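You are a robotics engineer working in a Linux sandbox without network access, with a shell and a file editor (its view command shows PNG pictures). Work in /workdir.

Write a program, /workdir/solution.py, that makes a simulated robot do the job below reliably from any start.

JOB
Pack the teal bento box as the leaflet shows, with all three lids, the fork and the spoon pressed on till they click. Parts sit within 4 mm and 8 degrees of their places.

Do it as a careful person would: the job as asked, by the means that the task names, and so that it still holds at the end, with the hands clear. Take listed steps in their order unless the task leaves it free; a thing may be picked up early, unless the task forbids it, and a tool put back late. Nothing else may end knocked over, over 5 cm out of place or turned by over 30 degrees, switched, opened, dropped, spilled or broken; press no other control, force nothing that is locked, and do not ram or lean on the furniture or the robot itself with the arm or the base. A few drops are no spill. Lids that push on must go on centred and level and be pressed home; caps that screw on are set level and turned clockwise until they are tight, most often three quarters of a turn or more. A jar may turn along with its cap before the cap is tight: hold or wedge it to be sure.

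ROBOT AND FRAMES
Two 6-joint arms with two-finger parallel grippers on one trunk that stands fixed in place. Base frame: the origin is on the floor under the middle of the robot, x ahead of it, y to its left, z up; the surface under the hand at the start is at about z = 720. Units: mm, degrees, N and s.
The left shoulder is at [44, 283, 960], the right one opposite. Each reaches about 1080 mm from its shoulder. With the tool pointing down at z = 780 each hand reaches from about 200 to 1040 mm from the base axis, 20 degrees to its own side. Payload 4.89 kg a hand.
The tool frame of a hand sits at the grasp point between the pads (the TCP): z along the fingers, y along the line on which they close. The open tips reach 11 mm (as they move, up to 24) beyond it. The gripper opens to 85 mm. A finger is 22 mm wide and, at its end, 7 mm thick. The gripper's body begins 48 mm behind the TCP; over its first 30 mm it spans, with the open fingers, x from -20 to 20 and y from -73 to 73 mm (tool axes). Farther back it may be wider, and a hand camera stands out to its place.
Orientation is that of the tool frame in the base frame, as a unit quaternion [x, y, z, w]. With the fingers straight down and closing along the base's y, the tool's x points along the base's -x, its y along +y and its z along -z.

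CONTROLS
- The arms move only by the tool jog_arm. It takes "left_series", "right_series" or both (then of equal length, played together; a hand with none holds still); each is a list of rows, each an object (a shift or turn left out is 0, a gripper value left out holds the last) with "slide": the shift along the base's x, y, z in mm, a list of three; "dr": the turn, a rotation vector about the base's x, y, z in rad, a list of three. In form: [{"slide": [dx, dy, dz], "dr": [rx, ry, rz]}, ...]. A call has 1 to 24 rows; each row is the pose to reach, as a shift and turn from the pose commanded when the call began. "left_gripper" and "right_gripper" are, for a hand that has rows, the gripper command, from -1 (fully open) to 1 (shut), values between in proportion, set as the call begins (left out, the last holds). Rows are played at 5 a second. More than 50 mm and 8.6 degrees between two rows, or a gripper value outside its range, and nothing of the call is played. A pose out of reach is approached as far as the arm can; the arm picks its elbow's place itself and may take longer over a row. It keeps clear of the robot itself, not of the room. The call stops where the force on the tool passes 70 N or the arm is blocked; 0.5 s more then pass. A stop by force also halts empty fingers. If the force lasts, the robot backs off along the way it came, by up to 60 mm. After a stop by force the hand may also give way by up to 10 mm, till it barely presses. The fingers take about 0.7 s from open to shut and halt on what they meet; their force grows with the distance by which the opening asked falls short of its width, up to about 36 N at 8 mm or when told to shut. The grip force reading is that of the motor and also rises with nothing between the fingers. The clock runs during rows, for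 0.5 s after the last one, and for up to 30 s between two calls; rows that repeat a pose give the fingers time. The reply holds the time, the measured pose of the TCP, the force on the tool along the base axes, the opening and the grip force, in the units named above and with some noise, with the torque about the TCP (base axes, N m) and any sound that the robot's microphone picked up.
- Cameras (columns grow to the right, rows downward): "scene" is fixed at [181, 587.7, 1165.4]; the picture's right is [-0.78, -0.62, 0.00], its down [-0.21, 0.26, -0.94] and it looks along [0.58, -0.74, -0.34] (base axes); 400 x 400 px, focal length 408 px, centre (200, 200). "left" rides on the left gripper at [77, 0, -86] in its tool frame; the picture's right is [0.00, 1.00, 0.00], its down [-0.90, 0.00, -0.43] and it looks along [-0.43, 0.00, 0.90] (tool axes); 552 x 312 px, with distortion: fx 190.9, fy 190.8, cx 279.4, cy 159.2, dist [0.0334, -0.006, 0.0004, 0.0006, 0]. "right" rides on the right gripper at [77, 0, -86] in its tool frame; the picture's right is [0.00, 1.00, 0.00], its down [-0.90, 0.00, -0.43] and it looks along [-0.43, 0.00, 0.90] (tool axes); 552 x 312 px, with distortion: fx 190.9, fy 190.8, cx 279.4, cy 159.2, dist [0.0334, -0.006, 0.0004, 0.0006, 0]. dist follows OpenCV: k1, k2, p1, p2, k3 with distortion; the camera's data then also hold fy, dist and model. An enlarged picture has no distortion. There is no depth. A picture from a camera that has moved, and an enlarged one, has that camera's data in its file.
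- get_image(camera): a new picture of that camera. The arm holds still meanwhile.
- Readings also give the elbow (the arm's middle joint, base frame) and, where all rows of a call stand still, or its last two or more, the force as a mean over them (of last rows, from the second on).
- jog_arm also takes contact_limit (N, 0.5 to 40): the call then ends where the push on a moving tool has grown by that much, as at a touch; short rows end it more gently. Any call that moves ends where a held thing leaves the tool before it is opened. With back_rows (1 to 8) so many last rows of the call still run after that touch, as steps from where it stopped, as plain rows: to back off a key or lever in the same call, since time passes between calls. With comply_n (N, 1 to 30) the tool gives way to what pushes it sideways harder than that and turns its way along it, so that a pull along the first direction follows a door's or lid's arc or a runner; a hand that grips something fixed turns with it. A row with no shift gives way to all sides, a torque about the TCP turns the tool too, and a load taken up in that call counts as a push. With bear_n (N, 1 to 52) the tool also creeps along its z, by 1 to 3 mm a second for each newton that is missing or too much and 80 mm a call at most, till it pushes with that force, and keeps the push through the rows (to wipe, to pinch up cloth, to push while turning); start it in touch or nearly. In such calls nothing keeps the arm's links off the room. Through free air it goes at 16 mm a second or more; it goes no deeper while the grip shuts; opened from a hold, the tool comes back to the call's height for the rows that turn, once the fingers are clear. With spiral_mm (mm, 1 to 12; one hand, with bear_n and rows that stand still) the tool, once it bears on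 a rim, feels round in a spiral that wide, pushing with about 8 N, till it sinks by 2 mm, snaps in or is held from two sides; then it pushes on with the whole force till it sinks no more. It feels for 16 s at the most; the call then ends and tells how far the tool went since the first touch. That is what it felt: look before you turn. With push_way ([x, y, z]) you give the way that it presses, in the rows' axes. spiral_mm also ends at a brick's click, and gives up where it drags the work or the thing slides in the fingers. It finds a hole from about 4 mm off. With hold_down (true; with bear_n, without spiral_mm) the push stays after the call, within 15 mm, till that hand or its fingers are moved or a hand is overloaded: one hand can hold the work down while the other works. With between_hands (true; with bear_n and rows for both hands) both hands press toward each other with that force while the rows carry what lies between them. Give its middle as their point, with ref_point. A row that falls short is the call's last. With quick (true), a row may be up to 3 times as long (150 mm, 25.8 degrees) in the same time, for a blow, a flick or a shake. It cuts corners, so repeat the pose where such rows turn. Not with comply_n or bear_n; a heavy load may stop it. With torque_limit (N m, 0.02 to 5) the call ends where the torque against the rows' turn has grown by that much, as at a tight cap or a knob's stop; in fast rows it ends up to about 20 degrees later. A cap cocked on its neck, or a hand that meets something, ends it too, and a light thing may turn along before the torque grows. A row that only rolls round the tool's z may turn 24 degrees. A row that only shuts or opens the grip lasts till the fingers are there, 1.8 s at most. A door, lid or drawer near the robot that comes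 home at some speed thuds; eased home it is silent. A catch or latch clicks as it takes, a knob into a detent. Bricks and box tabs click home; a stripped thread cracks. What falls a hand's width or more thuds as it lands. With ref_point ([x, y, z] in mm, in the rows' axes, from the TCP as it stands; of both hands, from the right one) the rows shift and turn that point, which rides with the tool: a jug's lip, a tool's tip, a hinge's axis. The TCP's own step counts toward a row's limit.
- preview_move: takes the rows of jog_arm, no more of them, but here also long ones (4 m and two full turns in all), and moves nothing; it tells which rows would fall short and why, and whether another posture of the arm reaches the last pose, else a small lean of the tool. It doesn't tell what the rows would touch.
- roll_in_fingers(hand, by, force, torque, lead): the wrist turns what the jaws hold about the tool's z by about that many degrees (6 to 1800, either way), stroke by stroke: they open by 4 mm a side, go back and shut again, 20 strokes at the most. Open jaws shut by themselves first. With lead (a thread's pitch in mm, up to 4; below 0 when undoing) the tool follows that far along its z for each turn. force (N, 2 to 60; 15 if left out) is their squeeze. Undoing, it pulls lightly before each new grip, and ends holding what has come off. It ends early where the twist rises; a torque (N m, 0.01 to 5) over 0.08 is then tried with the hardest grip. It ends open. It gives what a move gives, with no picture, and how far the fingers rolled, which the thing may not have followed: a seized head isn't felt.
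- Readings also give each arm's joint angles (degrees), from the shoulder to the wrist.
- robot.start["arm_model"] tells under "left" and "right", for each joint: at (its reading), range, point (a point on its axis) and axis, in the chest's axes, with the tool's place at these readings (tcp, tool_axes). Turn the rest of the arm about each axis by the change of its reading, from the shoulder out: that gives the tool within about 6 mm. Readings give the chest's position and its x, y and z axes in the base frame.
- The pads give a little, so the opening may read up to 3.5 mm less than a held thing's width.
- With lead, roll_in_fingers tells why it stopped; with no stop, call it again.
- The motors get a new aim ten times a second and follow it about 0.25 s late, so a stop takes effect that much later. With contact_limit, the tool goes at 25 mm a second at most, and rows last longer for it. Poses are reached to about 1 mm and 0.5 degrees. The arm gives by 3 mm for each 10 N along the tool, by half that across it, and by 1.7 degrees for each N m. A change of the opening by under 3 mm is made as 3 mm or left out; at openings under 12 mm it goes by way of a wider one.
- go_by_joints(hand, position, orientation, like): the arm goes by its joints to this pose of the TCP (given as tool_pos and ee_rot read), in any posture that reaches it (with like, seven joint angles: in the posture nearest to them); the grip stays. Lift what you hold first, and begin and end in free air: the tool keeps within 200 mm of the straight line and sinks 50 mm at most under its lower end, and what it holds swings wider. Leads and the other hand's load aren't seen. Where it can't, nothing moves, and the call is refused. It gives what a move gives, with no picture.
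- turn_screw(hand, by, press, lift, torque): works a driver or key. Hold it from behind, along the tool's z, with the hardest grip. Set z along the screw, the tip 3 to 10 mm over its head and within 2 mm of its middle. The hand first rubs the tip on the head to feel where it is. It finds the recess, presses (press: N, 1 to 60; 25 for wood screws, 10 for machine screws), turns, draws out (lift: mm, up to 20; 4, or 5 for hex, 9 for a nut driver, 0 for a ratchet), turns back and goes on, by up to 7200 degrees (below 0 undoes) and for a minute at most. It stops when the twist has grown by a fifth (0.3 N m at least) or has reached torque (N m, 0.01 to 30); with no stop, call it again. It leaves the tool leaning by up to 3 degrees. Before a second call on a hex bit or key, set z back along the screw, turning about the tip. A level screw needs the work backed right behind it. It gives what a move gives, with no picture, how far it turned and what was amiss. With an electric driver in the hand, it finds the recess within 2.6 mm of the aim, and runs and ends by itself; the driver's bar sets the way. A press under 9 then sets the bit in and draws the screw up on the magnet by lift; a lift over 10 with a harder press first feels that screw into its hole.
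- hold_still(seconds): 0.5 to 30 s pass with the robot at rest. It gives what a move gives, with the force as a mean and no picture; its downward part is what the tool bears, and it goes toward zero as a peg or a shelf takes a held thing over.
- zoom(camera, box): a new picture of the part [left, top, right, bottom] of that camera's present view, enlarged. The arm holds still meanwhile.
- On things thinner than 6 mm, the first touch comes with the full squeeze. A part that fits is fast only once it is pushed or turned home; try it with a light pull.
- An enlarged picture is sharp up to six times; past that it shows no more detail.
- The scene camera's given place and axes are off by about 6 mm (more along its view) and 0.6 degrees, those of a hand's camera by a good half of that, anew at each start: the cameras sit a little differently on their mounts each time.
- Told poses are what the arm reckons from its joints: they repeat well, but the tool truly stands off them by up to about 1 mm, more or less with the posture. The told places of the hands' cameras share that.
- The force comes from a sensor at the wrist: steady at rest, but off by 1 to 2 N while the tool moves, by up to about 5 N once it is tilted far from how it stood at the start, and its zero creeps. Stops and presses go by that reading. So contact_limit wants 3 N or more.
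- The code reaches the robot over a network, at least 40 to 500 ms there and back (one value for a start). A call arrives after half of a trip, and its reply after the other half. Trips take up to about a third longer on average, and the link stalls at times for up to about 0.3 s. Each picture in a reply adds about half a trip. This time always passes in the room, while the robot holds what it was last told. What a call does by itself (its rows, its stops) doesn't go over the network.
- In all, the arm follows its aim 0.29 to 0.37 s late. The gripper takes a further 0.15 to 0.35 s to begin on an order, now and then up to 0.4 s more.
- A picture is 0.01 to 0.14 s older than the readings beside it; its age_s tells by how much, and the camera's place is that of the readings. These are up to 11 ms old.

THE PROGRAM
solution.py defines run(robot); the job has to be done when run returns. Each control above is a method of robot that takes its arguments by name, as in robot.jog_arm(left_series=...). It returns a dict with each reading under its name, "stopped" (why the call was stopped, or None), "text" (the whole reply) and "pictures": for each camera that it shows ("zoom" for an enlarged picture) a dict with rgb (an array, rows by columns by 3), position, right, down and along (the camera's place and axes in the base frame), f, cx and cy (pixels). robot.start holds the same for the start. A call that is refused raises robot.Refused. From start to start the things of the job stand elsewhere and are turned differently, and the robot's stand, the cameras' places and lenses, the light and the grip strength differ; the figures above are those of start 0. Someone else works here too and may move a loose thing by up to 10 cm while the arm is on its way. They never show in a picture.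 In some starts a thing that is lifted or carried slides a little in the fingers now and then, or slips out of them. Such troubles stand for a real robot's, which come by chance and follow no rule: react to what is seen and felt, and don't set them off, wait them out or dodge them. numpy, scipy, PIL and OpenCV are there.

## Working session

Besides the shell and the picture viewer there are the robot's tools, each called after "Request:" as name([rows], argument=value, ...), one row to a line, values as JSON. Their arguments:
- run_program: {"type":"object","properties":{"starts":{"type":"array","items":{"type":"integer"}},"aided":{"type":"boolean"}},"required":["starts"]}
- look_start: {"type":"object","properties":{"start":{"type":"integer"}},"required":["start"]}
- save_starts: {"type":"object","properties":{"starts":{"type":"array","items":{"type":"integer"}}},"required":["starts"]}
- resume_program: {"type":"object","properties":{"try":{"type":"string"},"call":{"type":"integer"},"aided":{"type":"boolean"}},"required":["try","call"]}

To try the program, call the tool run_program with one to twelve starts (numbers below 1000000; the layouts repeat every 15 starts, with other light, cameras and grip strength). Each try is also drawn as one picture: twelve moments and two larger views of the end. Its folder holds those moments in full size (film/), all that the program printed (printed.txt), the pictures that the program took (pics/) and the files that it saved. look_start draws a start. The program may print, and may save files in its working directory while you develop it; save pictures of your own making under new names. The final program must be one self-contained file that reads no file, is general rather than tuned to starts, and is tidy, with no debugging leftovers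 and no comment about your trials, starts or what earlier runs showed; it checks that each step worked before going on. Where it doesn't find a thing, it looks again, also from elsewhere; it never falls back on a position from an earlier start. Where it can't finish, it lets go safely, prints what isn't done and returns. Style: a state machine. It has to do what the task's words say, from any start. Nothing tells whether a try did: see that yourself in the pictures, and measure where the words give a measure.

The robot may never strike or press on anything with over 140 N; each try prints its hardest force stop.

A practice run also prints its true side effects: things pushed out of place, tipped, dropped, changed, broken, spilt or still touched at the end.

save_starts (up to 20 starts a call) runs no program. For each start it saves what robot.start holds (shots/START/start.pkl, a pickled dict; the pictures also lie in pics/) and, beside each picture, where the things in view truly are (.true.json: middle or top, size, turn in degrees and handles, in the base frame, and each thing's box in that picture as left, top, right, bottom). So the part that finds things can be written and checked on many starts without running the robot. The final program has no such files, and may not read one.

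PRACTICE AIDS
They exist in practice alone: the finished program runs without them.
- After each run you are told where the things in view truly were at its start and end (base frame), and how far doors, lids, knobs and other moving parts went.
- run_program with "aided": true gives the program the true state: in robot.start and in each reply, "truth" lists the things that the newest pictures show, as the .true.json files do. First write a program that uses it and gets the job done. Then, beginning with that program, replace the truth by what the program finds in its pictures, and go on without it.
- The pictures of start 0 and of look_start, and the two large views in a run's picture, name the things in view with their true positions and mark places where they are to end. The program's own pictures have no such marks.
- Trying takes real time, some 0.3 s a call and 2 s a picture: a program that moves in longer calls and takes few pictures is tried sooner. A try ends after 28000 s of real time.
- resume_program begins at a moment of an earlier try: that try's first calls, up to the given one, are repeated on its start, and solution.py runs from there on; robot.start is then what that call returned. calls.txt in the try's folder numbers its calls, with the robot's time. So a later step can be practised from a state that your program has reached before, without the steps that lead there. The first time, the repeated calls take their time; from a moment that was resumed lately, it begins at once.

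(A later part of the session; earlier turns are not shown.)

Request:
run_program(starts=[202,204,205,206,207,209,210,212,213,214,215,216], aided=true)

```text
start 202: the program ran to its end; ended at 772 s after 334 calls; force stops 0; side effects: none; picture: runs/027_start202/film.png
truly, at the start (base frame, mm): green box divider middle [917.0, 265.0, 747.0], turned -90.0 degrees; green box divider middle [917.0, 230.0, 747.0], turned -90.0 degrees; tofu spread pot middle [1007.0, 170.0, 743.0], turned 73.0 degrees; pepper spread pot middle [977.0, 65.0, 743.0], turned -90.0 degrees; green broccoli cup middle [877.0, 168.0, 747.0], turned 50.0 degrees; yellow carrot cup middle [899.0, 31.0, 747.0], turned -143.0 degrees; pinwheel wrap middle [746.0, 223.0, 742.0], turned -94.0 degrees; red food pick middle [698.0, 55.0, 735.0], turned 62.0 degrees; pinwheel wrap middle [786.0, 41.0, 742.0], turned -46.0 degrees; red food pick middle [692.0, -20.0, 735.0], turned -103.0 degrees; blue ice pack middle [740.0, -266.0, 738.0], turned -111.0 degrees; purple pot lid middle [782.0, 142.0, 734.0], turned -65.0 degrees; purple pot lid middle [681.0, -81.0, 731.0], turned 1.0 degrees; green bento lid middle [929.0, -410.0, 746.0], turned -90.0 degrees; orange lunch fork middle [797.0, -406.0, 741.0], turned -90.0 degrees; pink lunch spoon middle [737.0, -406.0, 741.0], turned -90.0 degrees
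truly, at the end (base frame, mm): green box divider middle [898.0, -193.0, 751.0], turned -90.0 degrees; green box divider middle [905.0, -16.0, 730.0], turned -20.0 degrees; tofu spread pot middle [1007.0, 170.0, 743.0], turned 73.0 degrees; pepper spread pot middle [977.0, 65.0, 743.0], turned -90.0 degrees; green broccoli cup middle [877.0, 168.0, 747.0], turned 50.0 degrees; yellow carrot cup middle [812.0, 220.0, 747.0], turned -124.0 degrees; pinwheel wrap middle [746.0, 223.0, 742.0], turned -94.0 degrees; red food pick middle [698.0, 55.0, 735.0], turned 62.0 degrees; pinwheel wrap middle [786.0, 41.0, 742.0], turned -46.0 degrees; red food pick middle [692.0, -20.0, 735.0], turned -103.0 degrees; blue ice pack middle [740.0, -266.0, 738.0], turned -111.0 degrees; purple pot lid middle [782.0, 142.0, 734.0], turned -65.0 degrees; purple pot lid middle [681.0, -81.0, 731.0], turned 1.0 degrees; green bento lid middle [929.0, -410.0, 746.0], turned -90.0 degrees; orange lunch fork middle [797.0, -406.0, 741.0], turned -90.0 degrees; pink lunch spoon middle [737.0, -406.0, 741.0], turned -90.0 degrees
Trouble: injected: the held thing left the tool
Not done: left divider, pepper pot, tofu pot, pepper pot's lid, tofu pot's lid, carrot cup, broccoli cup, back wrap, front wrap, back wrap's pick, front wrap's pick, big lid, ice pack, fork, spoon

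start 204: the program ran to its end; ended at 1617 s after 784 calls; force stops 0; side effects: none; picture: runs/027_start204/film.png
truly, at the start (base frame, mm): green box divider middle [917.0, 365.0, 747.0], turned -90.0 degrees; green box divider middle [917.0, 330.0, 747.0], turned -90.0 degrees; tofu spread pot middle [1015.0, 264.0, 743.0], turned -62.0 degrees; pepper spread pot middle [1001.0, 178.0, 743.0], turned 75.0 degrees; green broccoli cup middle [897.0, 260.0, 747.0], turned -90.0 degrees; yellow carrot cup middle [908.0, 144.0, 747.0], turned -161.0 degrees; pinwheel wrap middle [817.0, 260.0, 742.0], turned -90.0 degrees; red food pick middle [692.0, 144.0, 735.0], turned 82.0 degrees; pinwheel wrap middle [825.0, 148.0, 742.0], turned -137.0 degrees; red food pick middle [693.0, 97.0, 735.0], turned 102.0 degrees; blue ice pack middle [696.0, -21.0, 738.0], turned -98.0 degrees; purple pot lid middle [743.0, 269.0, 734.0], turned -104.0 degrees; purple pot lid middle [800.0, 397.0, 732.0], turned 94.0 degrees; green bento lid middle [970.0, -387.0, 746.0], turned -34.0 degrees; orange lunch fork middle [797.0, -306.0, 741.0], turned -90.0 degrees; pink lunch spoon middle [737.0, -306.0, 741.0], turned -90.0 degrees
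truly, at the end (base frame, mm): green box divider middle [897.0, 7.0, 751.0], turned -90.0 degrees; green box divider middle [898.0, -67.0, 751.0], turned -90.0 degrees; tofu spread pot middle [862.0, -104.0, 747.0], turned -77.0 degrees; pepper spread pot middle [935.0, -106.0, 747.0], turned 0.0 degrees; green broccoli cup middle [860.0, -30.0, 751.0], turned -110.0 degrees; yellow carrot cup middle [934.0, -30.0, 751.0], turned 143.0 degrees; pinwheel wrap middle [752.0, -139.0, 742.0], turned 89.0 degrees; red food pick middle [692.0, 146.0, 735.0], turned 82.0 degrees; pinwheel wrap middle [860.0, 44.0, 746.0], turned -145.0 degrees; red food pick middle [929.0, 74.0, 739.0], turned 96.0 degrees; blue ice pack middle [696.0, -21.0, 738.0], turned -98.0 degrees; purple pot lid middle [935.0, -106.0, 760.0], turned -102.0 degrees; purple pot lid middle [862.0, -104.0, 760.0], turned -102.0 degrees; green bento lid middle [970.0, -387.0, 746.0], turned -34.0 degrees; orange lunch fork middle [797.0, -306.0, 741.0], turned -90.0 degrees; pink lunch spoon middle [737.0, -306.0, 741.0], turned -90.0 degrees
Trouble: injected: the held thing left the tool
Trouble: injected: the held thing left the tool
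Trouble: injected: the held thing left the tool
Trouble: injected: the held thing left the tool
Trouble: stopped in row 8 (left hand): the held thing left the tool; the commanded pose is now the measured one
Trouble: injected: the held thing left the tool
Trouble: injected: the held thing left the tool
Not done: back wrap, back wrap's pick, front wrap's pick, big lid, ice pack, fork, spoon

start 205: the program crashed; ended at 1768 s after 805 calls; force stops 0; side effects: none; picture: runs/027_start205/film.png
truly, at the start (base frame, mm): green box divider middle [867.0, 365.0, 747.0], turned -90.0 degrees; green box divider middle [867.0, 330.0, 747.0], turned -90.0 degrees; tofu spread pot middle [969.0, 266.0, 743.0], turned -18.0 degrees; pepper spread pot middle [923.0, 178.0, 743.0], turned 37.0 degrees; green broccoli cup middle [756.0, 205.0, 747.0], turned -81.0 degrees; yellow carrot cup middle [847.0, 210.0, 747.0], turned 176.0 degrees; pinwheel wrap middle [752.0, 354.0, 742.0], turned -110.0 degrees; red food pick middle [655.0, 292.0, 735.0], turned 77.0 degrees; pinwheel wrap middle [631.0, -93.0, 739.0], turned 61.0 degrees; red food pick middle [705.0, -117.0, 735.0], turned -25.0 degrees; blue ice pack middle [834.0, -209.0, 738.0], turned 173.0 degrees; purple pot lid middle [643.0, 45.0, 734.0], turned 20.0 degrees; purple pot lid middle [647.0, 147.0, 734.0], turned 46.0 degrees; green bento lid middle [942.0, -378.0, 745.0], turned -159.0 degrees; orange lunch fork middle [747.0, -306.0, 741.0], turned -90.0 degrees; pink lunch spoon middle [687.0, -306.0, 741.0], turned -90.0 degrees
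truly, at the end (base frame, mm): green box divider middle [848.0, 7.0, 751.0], turned -90.0 degrees; green box divider middle [848.0, -66.0, 751.0], turned -90.0 degrees; tofu spread pot middle [811.0, -104.0, 747.0], turned -7.0 degrees; green broccoli cup middle [811.0, -30.0, 751.0], turned -123.0 degrees; pinwheel wrap middle [885.0, 45.0, 746.0], turned -158.0 degrees; red food pick middle [885.0, 45.0, 755.0], turned 103.0 degrees; pinwheel wrap middle [811.0, 45.0, 746.0], turned 71.0 degrees; red food pick middle [810.0, 45.0, 755.0], turned 76.0 degrees; blue ice pack middle [897.0, -29.0, 790.0], turned 90.0 degrees; purple pot lid middle [811.0, -104.0, 760.0], turned 58.0 degrees; purple pot lid middle [885.0, -105.0, 760.0], turned 151.0 degrees; green bento lid middle [848.0, -29.0, 788.0], turned -90.0 degrees; orange lunch fork middle [816.0, -30.0, 790.0], turned -90.0 degrees; pink lunch spoon middle [784.0, -30.0, 790.0], turned -90.0 degrees; teal bento box middle [848.0, -29.0, 753.0], turned -90.0 degrees; white prep board middle [807.0, -30.0, 736.0], turned -90.0 degrees
Trouble: injected: the held thing left the tool
Trouble: injected: the held thing left the tool
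Trouble: injected: the held thing left the tool
Trouble: injected: the held thing left the tool
Trouble: injected: the held thing left the tool
Trouble: injected: the held thing left the tool
Trouble: the fingers did not get hold of the spoon
Traceback (most recent call last):
  File "solution.py", line 2415, in run
    try: _run(spy)
         ~~~~^^^^^
  File "solution.py", line 2303, in run
    Packer(robot).run()
    ~~~~~~~~~~~~~~~~~^^
  File "solution.py", line 1724, in run
    state = state()
  File "solution.py", line 2385, in g
    try: nxt=f(self)
             ~^^^^^^
  File "solution.py", line 2088, in judge
    if thing.kind is not step.kind:
                         ^^^^^^^^^
AttributeError: 'NoneType' object has no attribute 'kind'

start 206: the program ran to its end; ended at 1893 s after 800 calls; force stops 0; side effects: none; picture: runs/027_start206/film.png
truly, at the start (base frame, mm): green box divider middle [917.0, 315.0, 747.0], turned -90.0 degrees; green box divider middle [917.0, 280.0, 747.0], turned -90.0 degrees; tofu spread pot middle [1004.0, 158.0, 743.0], turned 121.0 degrees; pepper spread pot middle [886.0, 100.0, 743.0], turned 19.0 degrees; green broccoli cup middle [909.0, 228.0, 747.0], turned 92.0 degrees; yellow carrot cup middle [738.0, 244.0, 747.0], turned -11.0 degrees; pinwheel wrap middle [811.0, 173.0, 742.0], turned 2.0 degrees; red food pick middle [774.0, 302.0, 735.0], turned -114.0 degrees; pinwheel wrap middle [678.0, -38.0, 738.0], turned 98.0 degrees; red food pick middle [836.0, -220.0, 735.0], turned -162.0 degrees; blue ice pack middle [723.0, -140.0, 738.0], turned 17.0 degrees; purple pot lid middle [737.0, 165.0, 734.0], turned 90.0 degrees; purple pot lid middle [747.0, 36.0, 734.0], turned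 -61.0 degrees; green bento lid middle [929.0, -360.0, 746.0], turned -90.0 degrees; orange lunch fork middle [797.0, -356.0, 741.0], turned -90.0 degrees; pink lunch spoon middle [737.0, -356.0, 741.0], turned -90.0 degrees
truly, at the end (base frame, mm): green box divider middle [897.0, -117.0, 751.0], turned -90.0 degrees; green box divider middle [898.0, -43.0, 751.0], turned 90.0 degrees; tofu spread pot middle [862.0, -154.0, 747.0], turned 72.0 degrees; pepper spread pot middle [936.0, -155.0, 747.0], turned -38.0 degrees; green broccoli cup middle [860.0, -80.0, 751.0], turned 30.0 degrees; yellow carrot cup middle [934.0, -79.0, 751.0], turned 0.0 degrees; pinwheel wrap middle [860.0, -4.0, 746.0], turned -37.0 degrees; red food pick middle [934.0, -5.0, 755.0], turned 77.0 degrees; pinwheel wrap middle [933.0, -5.0, 746.0], turned -18.0 degrees; red food pick middle [829.0, -6.0, 750.0], turned 114.0 degrees; blue ice pack middle [723.0, -140.0, 738.0], turned 17.0 degrees; purple pot lid middle [936.0, -155.0, 760.0], turned -37.0 degrees; purple pot lid middle [862.0, -154.0, 760.0], turned -178.0 degrees; green bento lid middle [929.0, -360.0, 746.0], turned -90.0 degrees; orange lunch fork middle [797.0, -356.0, 741.0], turned -90.0 degrees; pink lunch spoon middle [737.0, -356.0, 741.0], turned -90.0 degrees
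Trouble: injected: the held thing left the tool
Trouble: injected: the held thing left the tool
Trouble: injected: the held thing left the tool
Trouble: injected: the held thing left the tool
Not done: front wrap's pick, big lid, ice pack, fork, spoon

start 207: the program ran to its end; ended at 745 s after 311 calls; force stops 0; side effects: none; picture: runs/027_start207/film.png
truly, at the start (base frame, mm): green box divider middle [817.0, 365.0, 747.0], turned -90.0 degrees; green box divider middle [817.0, 330.0, 747.0], turned -90.0 degrees; tofu spread pot middle [910.0, 241.0, 743.0], turned 163.0 degrees; pepper spread pot middle [877.0, 165.0, 743.0], turned -90.0 degrees; green broccoli cup middle [837.0, 266.0, 747.0], turned -8.0 degrees; yellow carrot cup middle [728.0, 152.0, 747.0], turned -179.0 degrees; pinwheel wrap middle [708.0, 274.0, 742.0], turned 127.0 degrees; red food pick middle [782.0, 190.0, 735.0], turned 89.0 degrees; pinwheel wrap middle [598.0, 24.0, 742.0], turned 26.0 degrees; red food pick middle [696.0, -130.0, 735.0], turned -179.0 degrees; blue ice pack middle [605.0, -126.0, 738.0], turned 82.0 degrees; purple pot lid middle [666.0, 371.0, 734.0], turned 32.0 degrees; purple pot lid middle [590.0, 135.0, 734.0], turned 24.0 degrees; green bento lid middle [829.0, -310.0, 746.0], turned -90.0 degrees; orange lunch fork middle [697.0, -306.0, 741.0], turned -90.0 degrees; pink lunch spoon middle [637.0, -306.0, 741.0], turned -90.0 degrees
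truly, at the end (base frame, mm): green box divider middle [817.0, 365.0, 747.0], turned -90.0 degrees; green box divider middle [797.0, 54.0, 738.0], turned -23.0 degrees; tofu spread pot middle [910.0, 241.0, 743.0], turned 163.0 degrees; pepper spread pot middle [877.0, 165.0, 743.0], turned -90.0 degrees; green broccoli cup middle [837.0, 266.0, 747.0], turned -8.0 degrees; yellow carrot cup middle [728.0, 152.0, 747.0], turned -179.0 degrees; pinwheel wrap middle [708.0, 274.0, 742.0], turned 127.0 degrees; red food pick middle [782.0, 192.0, 735.0], turned 89.0 degrees; pinwheel wrap middle [598.0, 24.0, 742.0], turned 26.0 degrees; red food pick middle [694.0, -130.0, 735.0], turned -179.0 degrees; blue ice pack middle [605.0, -126.0, 738.0], turned 82.0 degrees; purple pot lid middle [666.0, 371.0, 734.0], turned 32.0 degrees; purple pot lid middle [590.0, 135.0, 734.0], turned 24.0 degrees; green bento lid middle [829.0, -310.0, 746.0], turned -90.0 degrees; orange lunch fork middle [697.0, -306.0, 741.0], turned -90.0 degrees; pink lunch spoon middle [637.0, -306.0, 741.0], turned -90.0 degrees
Trouble: injected: the held thing left the tool
Trouble: the fingers did not get hold of the divider
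Trouble: the fingers did not get hold of the divider
Trouble: the fingers did not get hold of the divider
Not done: right divider, left divider, pepper pot, tofu pot, pepper pot's lid, tofu pot's lid, carrot cup, broccoli cup, back wrap, front wrap, back wrap's pick, front wrap's pick, big lid, ice pack, fork, spoon

start 209: the program ran to its end; ended at 1729 s after 750 calls; force stops 0; side effects: none; picture: runs/027_start209/film.png
truly, at the start (base frame, mm): green box divider middle [817.0, 415.0, 747.0], turned -90.0 degrees; green box divider middle [817.0, 380.0, 747.0], turned -90.0 degrees; tofu spread pot middle [939.0, 293.0, 739.0], turned -23.0 degrees; pepper spread pot middle [877.0, 215.0, 743.0], turned -90.0 degrees; green broccoli cup middle [797.0, 310.0, 747.0], turned -90.0 degrees; yellow carrot cup middle [797.0, 215.0, 747.0], turned -90.0 degrees; pinwheel wrap middle [717.0, 310.0, 742.0], turned -90.0 degrees; pinwheel wrap middle [704.0, 224.0, 742.0], turned -30.0 degrees; red food pick middle [565.0, 86.0, 726.0], turned -169.0 degrees; blue ice pack middle [604.0, -73.0, 738.0], turned -44.0 degrees; purple pot lid middle [650.0, 343.0, 734.0], turned -103.0 degrees; purple pot lid middle [615.0, 207.0, 734.0], turned 37.0 degrees; green bento lid middle [829.0, -260.0, 746.0], turned -90.0 degrees; orange lunch fork middle [697.0, -256.0, 741.0], turned -90.0 degrees; pink lunch spoon middle [637.0, -256.0, 741.0], turned -90.0 degrees; red pusher middle [692.0, 590.0, 763.0], turned -90.0 degrees
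truly, at the end (base frame, mm): green box divider middle [796.0, 58.0, 751.0], turned -89.0 degrees; green box divider middle [797.0, -15.0, 751.0], turned 91.0 degrees; tofu spread pot middle [762.0, -54.0, 747.0], turned -92.0 degrees; pepper spread pot middle [836.0, -52.0, 747.0], turned -51.0 degrees; green broccoli cup middle [760.0, 20.0, 751.0], turned -138.0 degrees; yellow carrot cup middle [834.0, 22.0, 751.0], turned -154.0 degrees; pinwheel wrap middle [759.0, 96.0, 746.0], turned -16.0 degrees; red food pick middle [945.0, 33.0, 726.0], turned 180.0 degrees; pinwheel wrap middle [833.0, 97.0, 746.0], turned -78.0 degrees; red food pick middle [833.0, 98.0, 755.0], turned -131.0 degrees; blue ice pack middle [604.0, -73.0, 738.0], turned -44.0 degrees; purple pot lid middle [762.0, -54.0, 760.0], turned -160.0 degrees; purple pot lid middle [836.0, -52.0, 760.0], turned 56.0 degrees; green bento lid middle [829.0, -260.0, 746.0], turned -90.0 degrees; orange lunch fork middle [697.0, -256.0, 741.0], turned -90.0 degrees; pink lunch spoon middle [637.0, -256.0, 741.0], turned -90.0 degrees
Trouble: injected: the held thing left the tool
Trouble: injected: the held thing left the tool
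Trouble: injected: the held thing left the tool
Trouble: injected: the held thing left the tool
Trouble: the fingers did not get hold of the pick
Not done: front wrap's pick, big lid, ice pack, fork, spoon

start 210: the program ran to its end; ended at 871 s after 337 calls; force stops 0; side effects: none; picture: runs/027_start210/film.png
truly, at the start (base frame, mm): green box divider middle [817.0, 215.0, 747.0], turned -90.0 degrees; green box divider middle [817.0, 180.0, 747.0], turned -90.0 degrees; tofu spread pot middle [937.0, 151.0, 739.0], turned 167.0 degrees; pepper spread pot middle [895.0, 61.0, 743.0], turned -179.0 degrees; green broccoli cup middle [699.0, 211.0, 747.0], turned -168.0 degrees; yellow carrot cup middle [817.0, -12.0, 747.0], turned -21.0 degrees; pinwheel wrap middle [652.0, 137.0, 742.0], turned 86.0 degrees; red food pick middle [606.0, -187.0, 735.0], turned 97.0 degrees; pinwheel wrap middle [631.0, 55.0, 742.0], turned 63.0 degrees; red food pick middle [699.0, 17.0, 735.0], turned 34.0 degrees; blue ice pack middle [664.0, -265.0, 738.0], turned -104.0 degrees; purple pot lid middle [795.0, 101.0, 734.0], turned -39.0 degrees; purple pot lid middle [622.0, -41.0, 734.0], turned -10.0 degrees; green bento lid middle [825.0, -448.0, 746.0], turned 83.0 degrees; orange lunch fork middle [697.0, -456.0, 741.0], turned -90.0 degrees; pink lunch spoon middle [637.0, -456.0, 741.0], turned -90.0 degrees
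truly, at the end (base frame, mm): green box divider middle [798.0, -143.0, 751.0], turned -90.0 degrees; green box divider middle [798.0, -217.0, 751.0], turned -90.0 degrees; tofu spread pot middle [760.0, -255.0, 747.0], turned 136.0 degrees; pepper spread pot middle [833.0, -254.0, 747.0], turned 110.0 degrees; green broccoli cup middle [699.0, 211.0, 747.0], turned -168.0 degrees; yellow carrot cup middle [817.0, -12.0, 747.0], turned -21.0 degrees; pinwheel wrap middle [652.0, 137.0, 742.0], turned 86.0 degrees; red food pick middle [606.0, -185.0, 735.0], turned 97.0 degrees; pinwheel wrap middle [631.0, 55.0, 742.0], turned 63.0 degrees; red food pick middle [700.0, 18.0, 735.0], turned 34.0 degrees; blue ice pack middle [664.0, -265.0, 738.0], turned -104.0 degrees; purple pot lid middle [856.0, 30.0, 734.0], turned -38.0 degrees; purple pot lid middle [748.0, -172.0, 742.0], turned 95.0 degrees; green bento lid middle [825.0, -448.0, 746.0], turned 83.0 degrees; orange lunch fork middle [697.0, -456.0, 741.0], turned -90.0 degrees; pink lunch spoon middle [637.0, -456.0, 741.0], turned -90.0 degrees
Trouble: injected: the held thing left the tool
Not done: pepper pot's lid, tofu pot's lid, carrot cup, broccoli cup, back wrap, front wrap, back wrap's pick, front wrap's pick, big lid, ice pack, fork, spoon

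start 212: the program ran to its end; ended at 698 s after 346 calls; force stops 0; side effects: none; picture: runs/027_start212/film.png
truly, at the start (base frame, mm): green box divider middle [817.0, 365.0, 747.0], turned -90.0 degrees; green box divider middle [817.0, 330.0, 747.0], turned -90.0 degrees; tofu spread pot middle [714.0, 245.0, 743.0], turned -101.0 degrees; pepper spread pot middle [909.0, 161.0, 743.0], turned -14.0 degrees; green broccoli cup middle [835.0, 238.0, 747.0], turned -147.0 degrees; yellow carrot cup middle [797.0, 165.0, 747.0], turned -90.0 degrees; pinwheel wrap middle [611.0, 295.0, 742.0], turned -12.0 degrees; red food pick middle [706.0, 318.0, 735.0], turned 95.0 degrees; pinwheel wrap middle [706.0, 128.0, 742.0], turned -155.0 degrees; red food pick middle [778.0, -164.0, 735.0], turned 107.0 degrees; blue ice pack middle [607.0, -122.0, 738.0], turned 71.0 degrees; purple pot lid middle [914.0, 252.0, 734.0], turned 177.0 degrees; purple pot lid middle [609.0, 108.0, 734.0], turned 92.0 degrees; green bento lid middle [848.0, -373.0, 746.0], turned 95.0 degrees; orange lunch fork middle [697.0, -306.0, 741.0], turned -90.0 degrees; pink lunch spoon middle [637.0, -306.0, 741.0], turned -90.0 degrees
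truly, at the end (base frame, mm): green box divider middle [631.0, 83.0, 730.0], turned 10.0 degrees; green box divider middle [798.0, -66.0, 751.0], turned -90.0 degrees; tofu spread pot middle [714.0, 245.0, 743.0], turned -101.0 degrees; pepper spread pot middle [688.0, -88.0, 743.0], turned -62.0 degrees; green broccoli cup middle [795.0, 273.0, 747.0], turned -143.0 degrees; yellow carrot cup middle [629.0, 199.0, 747.0], turned -91.0 degrees; pinwheel wrap middle [611.0, 295.0, 742.0], turned -12.0 degrees; red food pick middle [706.0, 320.0, 735.0], turned 95.0 degrees; pinwheel wrap middle [686.0, -164.0, 742.0], turned -178.0 degrees; red food pick middle [777.0, -163.0, 735.0], turned 107.0 degrees; blue ice pack middle [607.0, -122.0, 738.0], turned 71.0 degrees; purple pot lid middle [914.0, 252.0, 734.0], turned 177.0 degrees; purple pot lid middle [725.0, -413.0, 734.0], turned -40.0 degrees; green bento lid middle [848.0, -373.0, 746.0], turned 95.0 degrees; orange lunch fork middle [697.0, -306.0, 741.0], turned -90.0 degrees; pink lunch spoon middle [637.0, -306.0, 741.0], turned -90.0 degrees
Trouble: injected: the held thing left the tool
Trouble: stopped in row 7 (right hand): the held thing left the tool; the commanded pose is now the measured one
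Not done: left divider, pepper pot, tofu pot, pepper pot's lid, tofu pot's lid, carrot cup, broccoli cup, back wrap, front wrap, back wrap's pick, front wrap's pick, big lid, ice pack, fork, spoon

start 213: the program crashed; ended at 1484 s after 688 calls; force stops 0; side effects: none; picture: runs/027_start213/film.png
truly, at the start (base frame, mm): green box divider middle [817.0, 315.0, 747.0], turned -90.0 degrees; green box divider middle [817.0, 280.0, 747.0], turned -90.0 degrees; tofu spread pot middle [935.0, 203.0, 739.0], turned 64.0 degrees; pepper spread pot middle [877.0, 115.0, 743.0], turned -90.0 degrees; green broccoli cup middle [790.0, 229.0, 747.0], turned -61.0 degrees; yellow carrot cup middle [653.0, 279.0, 747.0], turned 172.0 degrees; pinwheel wrap middle [708.0, 134.0, 742.0], turned 92.0 degrees; red food pick middle [817.0, 121.0, 735.0], turned -127.0 degrees; pinwheel wrap middle [581.0, 254.0, 739.0], turned 21.0 degrees; red food pick middle [790.0, 61.0, 735.0], turned 173.0 degrees; blue ice pack middle [614.0, -195.0, 738.0], turned 57.0 degrees; purple pot lid middle [586.0, -45.0, 732.0], turned -91.0 degrees; purple pot lid middle [616.0, 93.0, 734.0], turned -103.0 degrees; green bento lid middle [829.0, -360.0, 746.0], turned -90.0 degrees; orange lunch fork middle [697.0, -356.0, 741.0], turned -90.0 degrees; pink lunch spoon middle [637.0, -356.0, 741.0], turned -90.0 degrees
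truly, at the end (base frame, mm): green box divider middle [799.0, -116.0, 751.0], turned -90.0 degrees; green box divider middle [799.0, -42.0, 751.0], turned -90.0 degrees; tofu spread pot middle [762.0, -154.0, 747.0], turned 0.0 degrees; pepper spread pot middle [835.0, -154.0, 747.0], turned -135.0 degrees; green broccoli cup middle [761.0, -79.0, 751.0], turned -90.0 degrees; yellow carrot cup middle [835.0, -80.0, 751.0], turned -101.0 degrees; pinwheel wrap middle [760.0, -4.0, 746.0], turned 111.0 degrees; red food pick middle [834.0, -4.0, 755.0], turned 111.0 degrees; pinwheel wrap middle [834.0, -4.0, 746.0], turned -32.0 degrees; red food pick middle [759.0, -4.0, 755.0], turned 166.0 degrees; blue ice pack middle [847.0, -79.0, 791.0], turned 90.0 degrees; purple pot lid middle [762.0, -154.0, 760.0], turned -34.0 degrees; purple pot lid middle [835.0, -154.0, 760.0], turned -53.0 degrees; green bento lid middle [798.0, -79.0, 789.0], turned -90.0 degrees; orange lunch fork middle [766.0, -80.0, 791.0], turned -90.0 degrees; pink lunch spoon middle [734.0, -81.0, 791.0], turned -90.0 degrees
Trouble: injected: the held thing left the tool
Trouble: injected: the held thing left the tool
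Trouble: injected: the held thing left the tool
Trouble: injected: the held thing left the tool
Trouble: injected: the held thing left the tool
Trouble: injected: the held thing left the tool
Traceback (most recent call last):
  File "solution.py", line 2415, in run
    try: _run(spy)
         ~~~~^^^^^
  File "solution.py", line 2303, in run
    Packer(robot).run()
    ~~~~~~~~~~~~~~~~~^^
  File "solution.py", line 1724, in run
    state = state()
  File "solution.py", line 2385, in g
    try: nxt=f(self)
             ~^^^^^^
  File "solution.py", line 2088, in judge
    if thing.kind is not step.kind:
                         ^^^^^^^^^
AttributeError: 'NoneType' object has no attribute 'kind'

start 214: the program crashed; ended at 1638 s after 784 calls; force stops 0; side effects: none; picture: runs/027_start214/film.png
truly, at the start (base frame, mm): green box divider middle [867.0, 365.0, 747.0], turned -90.0 degrees; green box divider middle [867.0, 330.0, 747.0], turned -90.0 degrees; tofu spread pot middle [741.0, 289.0, 743.0], turned -5.0 degrees; pepper spread pot middle [944.0, 221.0, 743.0], turned 32.0 degrees; green broccoli cup middle [860.0, 250.0, 747.0], turned 16.0 degrees; yellow carrot cup middle [847.0, 165.0, 747.0], turned -90.0 degrees; pinwheel wrap middle [652.0, 268.0, 742.0], turned -55.0 degrees; red food pick middle [729.0, 54.0, 735.0], turned 175.0 degrees; pinwheel wrap middle [777.0, 141.0, 742.0], turned -127.0 degrees; red food pick middle [647.0, -156.0, 735.0], turned -92.0 degrees; blue ice pack middle [627.0, -31.0, 735.0], turned -95.0 degrees; purple pot lid middle [731.0, 365.0, 734.0], turned -25.0 degrees; purple pot lid middle [663.0, 113.0, 734.0], turned 123.0 degrees; green bento lid middle [879.0, -310.0, 746.0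], turned -90.0 degrees; orange lunch fork middle [747.0, -306.0, 741.0], turned -90.0 degrees; pink lunch spoon middle [687.0, -306.0, 741.0], turned -90.0 degrees
truly, at the end (base frame, mm): green box divider middle [849.0, -67.0, 751.0], turned -90.0 degrees; green box divider middle [848.0, 7.0, 751.0], turned 90.0 degrees; tofu spread pot middle [813.0, -105.0, 747.0], turned -35.0 degrees; pepper spread pot middle [887.0, -104.0, 747.0], turned -20.0 degrees; green broccoli cup middle [811.0, -29.0, 751.0], turned -31.0 degrees; yellow carrot cup middle [885.0, -29.0, 751.0], turned -129.0 degrees; pinwheel wrap middle [885.0, 46.0, 746.0], turned -111.0 degrees; red food pick middle [810.0, 44.0, 755.0], turned 107.0 degrees; pinwheel wrap middle [811.0, 44.0, 746.0], turned -75.0 degrees; red food pick middle [884.0, 46.0, 755.0], turned -45.0 degrees; blue ice pack middle [898.0, -30.0, 791.0], turned 91.0 degrees; purple pot lid middle [813.0, -105.0, 760.0], turned -22.0 degrees; purple pot lid middle [887.0, -104.0, 760.0], turned -56.0 degrees; green bento lid middle [849.0, -30.0, 789.0], turned -90.0 degrees; orange lunch fork middle [817.0, -31.0, 791.0], turned -90.0 degrees; pink lunch spoon middle [785.0, -31.0, 791.0], turned -90.0 degrees
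Trouble: injected: the held thing left the tool
Trouble: injected: the held thing left the tool
Trouble: injected: the held thing left the tool
Trouble: injected: the held thing left the tool
Trouble: injected: the held thing left the tool
Traceback (most recent call last):
  File "solution.py", line 2415, in run
    try: _run(spy)
         ~~~~^^^^^
  File "solution.py", line 2303, in run
    Packer(robot).run()
    ~~~~~~~~~~~~~~~~~^^
  File "solution.py", line 1724, in run
    state = state()
  File "solution.py", line 2385, in g
    try: nxt=f(self)
             ~^^^^^^
  File "solution.py", line 2088, in judge
    if thing.kind is not step.kind:
                         ^^^^^^^^^
AttributeError: 'NoneType' object has no attribute 'kind'

start 215: the program crashed; ended at 1650 s after 691 calls; force stops 0; side effects: none; picture: runs/027_start215/film.png
truly, at the start (base frame, mm): green box divider middle [917.0, 315.0, 747.0], turned -90.0 degrees; green box divider middle [917.0, 280.0, 747.0], turned -90.0 degrees; tofu spread pot middle [1016.0, 196.0, 743.0], turned 151.0 degrees; pepper spread pot middle [977.0, 115.0, 743.0], turned -90.0 degrees; green broccoli cup middle [923.0, 202.0, 747.0], turned 116.0 degrees; yellow carrot cup middle [862.0, 88.0, 747.0], turned -123.0 degrees; pinwheel wrap middle [725.0, 266.0, 742.0], turned -12.0 degrees; red food pick middle [808.0, 98.0, 735.0], turned -87.0 degrees; pinwheel wrap middle [697.0, -41.0, 742.0], turned 25.0 degrees; red food pick middle [781.0, -110.0, 735.0], turned -2.0 degrees; blue ice pack middle [716.0, -160.0, 738.0], turned 173.0 degrees; purple pot lid middle [801.0, 224.0, 734.0], turned 3.0 degrees; purple pot lid middle [759.0, 40.0, 734.0], turned 152.0 degrees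; green bento lid middle [929.0, -360.0, 746.0], turned -90.0 degrees; orange lunch fork middle [797.0, -356.0, 741.0], turned -90.0 degrees; pink lunch spoon middle [737.0, -356.0, 741.0], turned -90.0 degrees
truly, at the end (base frame, mm): green box divider middle [898.0, -43.0, 751.0], turned -90.0 degrees; green box divider middle [897.0, -117.0, 751.0], turned -90.0 degrees; tofu spread pot middle [861.0, -155.0, 747.0], turned 83.0 degrees; pepper spread pot middle [935.0, -156.0, 747.0], turned -74.0 degrees; green broccoli cup middle [859.0, -80.0, 751.0], turned 87.0 degrees; yellow carrot cup middle [934.0, -81.0, 751.0], turned -73.0 degrees; pinwheel wrap middle [859.0, -5.0, 746.0], turned -47.0 degrees; red food pick middle [935.0, -4.0, 755.0], turned 108.0 degrees; pinwheel wrap middle [935.0, -4.0, 746.0], turned 72.0 degrees; red food pick middle [858.0, -5.0, 755.0], turned 105.0 degrees; blue ice pack middle [945.0, -80.0, 791.0], turned 90.0 degrees; purple pot lid middle [861.0, -155.0, 760.0], turned -96.0 degrees; purple pot lid middle [935.0, -156.0, 760.0], turned 35.0 degrees; green bento lid middle [897.0, -80.0, 789.0], turned -90.0 degrees; orange lunch fork middle [865.0, -81.0, 791.0], turned -89.0 degrees; pink lunch spoon middle [833.0, -82.0, 791.0], turned -90.0 degrees
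Trouble: injected: the held thing left the tool
Trouble: injected: the held thing left the tool
Trouble: injected: the held thing left the tool
Trouble: injected: the held thing left the tool
Trouble: the big lid did not enter its seat
Trouble: injected: the held thing left the tool
Traceback (most recent call last):
  File "solution.py", line 2415, in run
    try: _run(spy)
         ~~~~^^^^^
  File "solution.py", line 2303, in run
    Packer(robot).run()
    ~~~~~~~~~~~~~~~~~^^
  File "solution.py", line 1724, in run
    state = state()
  File "solution.py", line 2385, in g
    try: nxt=f(self)
             ~^^^^^^
  File "solution.py", line 2088, in judge
    if thing.kind is not step.kind:
                         ^^^^^^^^^
AttributeError: 'NoneType' object has no attribute 'kind'

start 216: the program crashed; ended at 1907 s after 853 calls; force stops 0; side effects: none; picture: runs/027_start216/film.png
truly, at the start (base frame, mm): green box divider middle [917.0, 215.0, 747.0], turned -90.0 degrees; green box divider middle [917.0, 180.0, 747.0], turned -90.0 degrees; tofu spread pot middle [675.0, 141.0, 739.0], turned -138.0 degrees; pepper spread pot middle [817.0, -4.0, 743.0], turned 139.0 degrees; green broccoli cup middle [882.0, 75.0, 747.0], turned -76.0 degrees; yellow carrot cup middle [763.0, 193.0, 747.0], turned 20.0 degrees; pinwheel wrap middle [893.0, -12.0, 742.0], turned -22.0 degrees; red food pick middle [919.0, -321.0, 735.0], turned 115.0 degrees; pinwheel wrap middle [702.0, -138.0, 742.0], turned -95.0 degrees; red food pick middle [753.0, 102.0, 735.0], turned 10.0 degrees; blue ice pack middle [746.0, -270.0, 738.0], turned -54.0 degrees; purple pot lid middle [998.0, 39.0, 734.0], turned 92.0 degrees; purple pot lid middle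 [678.0, -23.0, 731.0], turned -84.0 degrees; green bento lid middle [924.0, -518.0, 746.0], turned -99.0 degrees; orange lunch fork middle [797.0, -456.0, 741.0], turned -90.0 degrees; pink lunch spoon middle [737.0, -456.0, 741.0], turned -90.0 degrees
truly, at the end (base frame, mm): green box divider middle [899.0, -143.0, 751.0], turned -90.0 degrees; green box divider middle [899.0, -217.0, 751.0], turned -90.0 degrees; tofu spread pot middle [863.0, -255.0, 747.0], turned -117.0 degrees; pepper spread pot middle [937.0, -255.0, 747.0], turned 171.0 degrees; green broccoli cup middle [861.0, -181.0, 751.0], turned 76.0 degrees; yellow carrot cup middle [935.0, -181.0, 751.0], turned 35.0 degrees; pinwheel wrap middle [861.0, -106.0, 746.0], turned 98.0 degrees; pinwheel wrap middle [936.0, -106.0, 746.0], turned -93.0 degrees; red food pick middle [936.0, -106.0, 755.0], turned 110.0 degrees; blue ice pack middle [949.0, -181.0, 790.0], turned 90.0 degrees; purple pot lid middle [863.0, -255.0, 760.0], turned -44.0 degrees; purple pot lid middle [937.0, -255.0, 760.0], turned 17.0 degrees; green bento lid middle [899.0, -180.0, 788.0], turned -90.0 degrees; orange lunch fork middle [867.0, -181.0, 790.0], turned -90.0 degrees; pink lunch spoon middle [835.0, -181.0, 790.0], turned -90.0 degrees; teal bento box middle [899.0, -180.0, 753.0], turned -90.0 degrees
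Trouble: injected: the held thing left the tool
Trouble: injected: the held thing left the tool
Trouble: injected: the held thing left the tool
Trouble: the pick did not enter its seat
Trouble: the pick did not enter its seat
Trouble: the pick did not enter its seat
Trouble: the pick did not enter its seat
Trouble: the fingers did not get hold of the pick
Trouble: injected: the held thing left the tool
Traceback (most recent call last):
  File "solution.py", line 2415, in run
    try: _run(spy)
         ~~~~^^^^^
  File "solution.py", line 2303, in run
    Packer(robot).run()
    ~~~~~~~~~~~~~~~~~^^
  File "solution.py", line 1724, in run
    state = state()
  File "solution.py", line 2385, in g
    try: nxt=f(self)
             ~^^^^^^
  File "solution.py", line 2088, in judge
    if thing.kind is not step.kind:
                         ^^^^^^^^^
AttributeError: 'NoneType' object has no attribute 'kind'
```

```bash
cd /workdir && sed -n 292,385p src/h_task.py
```

```text
        if self.box_astray() and all(not thing.vague and self.cost_with_box_at(self.hand.board, thing) < HARD
                                     for thing in self.beside_box(self.hand.board, 40)) and self.plan_box(self.hand.board):
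            return self.slide_box
        return self.judge if self.examined and self.examined is self.thing and self.step is self.next_step() else self.choose

    def realign(self):
        """Has the free hand see whether a part that did not enter its seat has pushed the box."""
        views = self.look_around(self.box[:3, 3] + 35 * UP, 135)
        self.move.place = self.follow_box(views) @ self.move.place
        self.use(self.move.side)
        return self.carry

    # Packing one part

    def choose(self):
        """Takes the next step in hand, and sees to it that all is known that it needs."""
        step = self.step = self.next_step()
        if step is None:
            return self.finish if self.inspected else self.inspect
        if step.tries >= MOST_TRIES or self.troubles >= MOST_TROUBLES:
            return self.finish
        wanted = self.wanted()
        self.thing = max(wanted, key=lambda thing: (thing.vague, thing.kind is step.kind), default=None)
        due = self.upset or not self.inspected and (step.kind is BIG_LID or self.box_astray())
        if wanted and not self.thing.vague and due:
            return self.inspect
        step.tries += 1
        return self.survey if not wanted else self.examine if self.thing.vague else self.plan

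    def plan(self):
        """Picks the part, the hand and the grasp. A part that cannot go to its place is first brought into the open."""
        step, wanted = self.step, self.wanted()
        place = self.home_of(step) @ shift(z=step.short)
        moves = {thing: plan_move(thing.kind, thing.pose, place, self.terrain(thing))
                 for thing in wanted if thing.kind is step.kind}
        if not any(moves.values()):
            moves = {thing: plan_aside(thing.kind, thing.pose, self.terrain(thing)) for thing in wanted
                     if self.over_box(thing) or room_around(thing.kind, thing.pose, self.terrain(thing)).min() < 40}
        self.move = cheapest(moves.values())
        if self.move:
            self.thing = next(thing for thing in moves if moves[thing] is self.move)
        return self.begin(self.thing, self.move) if self.move and self.move.room > 1.5 and not step.fumbles else self.make_room

    def sight(self):
        """Measures the part from close by."""
        thing, move = self.thing, self.move
        views = self.look_over(thing.pose @ move.grasp, apply(thing.pose, 1.2 * thing.kind.shell), self.terrain(),
                               jaw_opening(move.width + 36))
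        terrain = self.terrain(thing)
        found = measure(thing.kind, thing.pose, views, terrain, self.levels())
        if not believable(thing.kind, found, views, terrain):
            self.things.remove(thing)
            return self.survey
        if wrong_way_up(thing.kind, found.pose, views):
            return self.examine
        before, thing.pose = thing.pose @ move.grasp, found.pose
        cost, room = rate_poses(move.side, np.array([before, thing.pose @ move.grasp]), move.width + TAKING_GAP, terrain)
        move.room, self.examined = room[1], thing
        return self.grasp if cost[1] < cost[0] + 6 else self.choose

    def grasp(self):
        hand, thing, move = self.hand, self.thing, self.move
        tool, opening = thing.pose @ move.grasp, jaw_opening(move.width + TAKING_GAP + move.room)
        self.examined, self.inspected, self.step.clicked = None, False, False
        if not (hand.come_down(tool, self.terrain(), opening) and hand.take(thing, move)):
            self.step.fumbles += 1
            raise Blocked("the fingers did not get hold of the " + thing.kind.name)
        if self.over_box(thing):
            hand.rise(70)
        return self.carry

    def carry(self):
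        """Brings the part over its place, and measures both it and what it goes onto."""
        hand, thing, move, held = self.hand, self.thing, self.move, self.hand.held
        terrain = self.terrain(thing)
        for side in (0, 1):
            view, = self.look_over(move.place @ inverse(held.pose), apply(move.place, 1.3 * thing.kind.shell), terrain, sides=(side,))
            found = measure_held(thing.kind, held.pose, move.width, view, self.others_than(thing))
            if found.match > (0.5 if side else 0.7):
                held.pose = found.pose
                break
        if found.match < 0.3 and not hand.grips(thing.kind, move.width):
            raise Blocked("the " + thing.kind.name + " is no longer in the hand")
        if move.onward:
            return self.hand_over
        base = self.step.base and self.step.base.thing
        if base and base.kind is not BIG_LID and not move.staged:
            for solid in thing.kind.solids:
                view.hide(apply(view.tool @ held.pose, solid), 2.0)
            found = fit(base.kind.outline, base.pose, [view], (1, 1, 0, 0, 0, 0.3), 2.4, self.terrain(thing, base))
            if found.match > 0.6 and found.shown > 0.2:
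                move.place, base.pose = found.pose @ inverse(base.pose) @ move.place, found.pose
        as_held = [replace(move, cost=0, grasp=inverse(held.pose))]
        setting = plan_setting(as_held, [move.place], terrain) or plan_setting(as_held, alike(thing.kind, [move.place]), terrain)
```

```bash
cd /workdir && for s in 205 213 214 215 216; do echo "--- $s"; tail -n 14 runs/027_start$s/log.txt | cut -c1-190; done
```

```text
--- 205
 785 check
 789      fit#573 measure [235, 236] m *91 91 91 91 91 64 sh 0.83 [783.2 -29.8 787.7] lean 0.0 d [0.1 0.5 0.6] rot [ 0.1 -0.2  0.3]
 789   judged spoon [0.2 2.2 0.4] False -> press
 789 press
 791      l {'contact_limit': 6} [782.9 -16.1 823.1] F [-0.1 -0.7  0.7] w 0.0 29.1 
 792      l {'contact_limit': 35} [783.5 -15.9 818.2] F [-0.6  0.   4.1] w 0.0 26.1 heard: snap | stopped in row 21 : 
 793 check
 797      fit#584 measure [237, 238] m 89 89 89 88 89 *89 sh 0.81 [783.3 -30.3 785.5] lean 0.0 d [ 0.2 -0.5  0. ] rot [-0.  -0.  -0.1]
 797   judged spoon [0.5 0.  0.2] True -> choose
 797 inspect
 805      fit#585 BIG_LID [239, 240, 241, 242] m 0.60 sh 0.88 [847.3 -29.2 770.5] lean 0.0 d [ 0.3 -0.  -0. ] rot [-0. -0.  0.]
 805   box [0.6 0.7 0. ] rot [ 0.  -0.  -0.1]
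 805   undone []
 805   !! AttributeError("'NoneType' object has no attribute 'kind'")
--- 213
 668 check
 672      fit#692 measure [210, 211] m *96 96 96 96 95 85 sh 0.91 [733.2 -79.9 789.3] lean 0.0 d [-0.2  0.3  0. ] rot [ 0.1 -0.  -0.1]
 672   judged spoon [0.4 2.1 0.4] False -> press
 672 press
 674      r {'contact_limit': 6} [733.8 -66.3 825.6] F [0.4 0.9 0.9] w 0.0 27.7 
 675      r {'contact_limit': 35} [734.  -66.1 819.9] F [0.4 2.8 3.5] w 0.0 27.1 heard: snap | stopped in row 20 : 
 676 check
 680      fit#703 measure [212, 213] m 93 95 95 95 94 *94 sh 0.86 [733.2 -79.8 787.1] lean 0.0 d [0.1 0.1 0. ] rot [-0. -0.  0.]
 680   judged spoon [0.5 0.  0.4] True -> choose
 680 inspect
 688      fit#704 BIG_LID [214, 215, 216, 217] m 0.61 sh 0.89 [797.4 -78.7 772.1] lean 0.0 d [ 0.4  0.2 -0. ] rot [ 0.  -0.  -0.1]
 688   box [0.6 0.3 0. ] rot [-0.   0.  -0.1]
 688   undone []
 688   !! AttributeError("'NoneType' object has no attribute 'kind'")
--- 214
 762 check
 766      fit#606 measure [234, 235] m *97 97 97 98 97 66 sh 0.94 [784.5 -31.4 789.9] lean 0.0 d [-0.2 -0.1  0.5] rot [0. 0. 0.]
 766   judged spoon [0.2 2.6 0. ] False -> press
 766 press
 768      r {'contact_limit': 6} [784.5 -17.4 826. ] F [0.6 0.6 1.4] w 0.0 34.5 
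 769      r {'contact_limit': 35} [784.5 -17.1 820.2] F [-0.2  1.2  5.9] w 0.0 32.4 heard: snap | stopped in row 21 : 
 770 check
 774      fit#617 measure [236, 237] m 89 89 89 88 89 *88 sh 0.86 [784.9 -30.9 787.3] lean 0.0 d [ 0.4  0.6 -0.1] rot [ 0.  -0.  -0.2]
 774   judged spoon [ 0.9 -0.   0.1] True -> choose
 774 inspect
 784      fit#618 BIG_LID [238, 239, 240, 241] m 0.61 sh 0.90 [848.1 -30.5 771.9] lean 0.0 d [ 0.5  0.6 -0. ] rot [-0.   0.  -0.1]
 784   box [1.9 0.1 0. ] rot [ 0.  -0.   0.2]
 784   undone []
 784   !! AttributeError("'NoneType' object has no attribute 'kind'")
--- 215
 671 check
 675      fit#521 measure [205, 206] m *93 94 94 94 93 83 sh 0.92 [832.7 -81.1 788.7] lean 0.0 d [ 0.   0.2 -0.5] rot [ 0.6  0.3 -0.1]
 675   judged spoon [0.4 1.9 0.2] False -> press
 675 press
 677      r {'contact_limit': 6} [832.2 -66.5 825.3] F [ 0.5 -0.4  0.1] w 0.0 25.6 
 678      r {'contact_limit': 35} [832.  -66.8 819.3] F [-0.3  0.7  3.7] w 0.0 24.9 heard: snap | stopped in row 21 : 
 679 check
 683      fit#532 measure [207, 208] m 92 93 93 94 92 *91 sh 0.86 [833.4 -81.4 786.8] lean 0.0 d [ 0.7 -0.3  0. ] rot [-0. -0. -0.]
 683   judged spoon [1.1 0.  0.2] True -> choose
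 683 inspect
 691      fit#533 BIG_LID [209, 210, 211, 212] m 0.65 sh 0.90 [897.1 -79.9 771.8] lean 0.0 d [ 0.7  0.  -0. ] rot [-0.  0.  0.]
 691   box [ 0.3 -0.4  0. ] rot [-0.  -0.   0.2]
 691   undone []
 691   !! AttributeError("'NoneType' object has no attribute 'kind'")
--- 216
 833 check
 837      fit#706 measure [251, 252] m *91 91 91 91 91 74 sh 0.86 [ 834.2 -180.9  788. ] lean 0.0 d [-0.5 -0.2 -0.2] rot [-0.2  0.2  0.5]
 837   judged spoon [0.7 2.3 0.5] False -> press
 837 press
 839      r {'contact_limit': 6} [ 834.1 -167.1  824.1] F [ 0.1  0.7 -0.2] w 0.0 30.5 
 840      r {'contact_limit': 35} [ 834.6 -166.4  818.4] F [-0.4  0.4  4.3] w 0.0 26.9 heard: snap | stopped in row 21 : 
 841 check
 845      fit#712 measure [253, 254] m *88 87 87 88 88 65 sh 0.90 [ 833.7 -181.3  788.2] lean 0.0 d [-0.4 -0.4  2.5] rot [ 0.  -0.  -0.1]
 845   judged spoon [0.6 2.5 0.4] True -> choose
 845 inspect
 853      fit#718 BIG_LID [255, 256, 257, 258] m 0.57 sh 0.91 [ 898.6 -181.   770.7] lean 0.0 d [ 0.4 -0.6  0. ] rot [-0.   0.   0.2]
 853   box [ 1.9 -0.2  0. ] rot [ 0.   0.  -0.2]
 853   undone []
 853   !! AttributeError("'NoneType' object has no attribute 'kind'")
```

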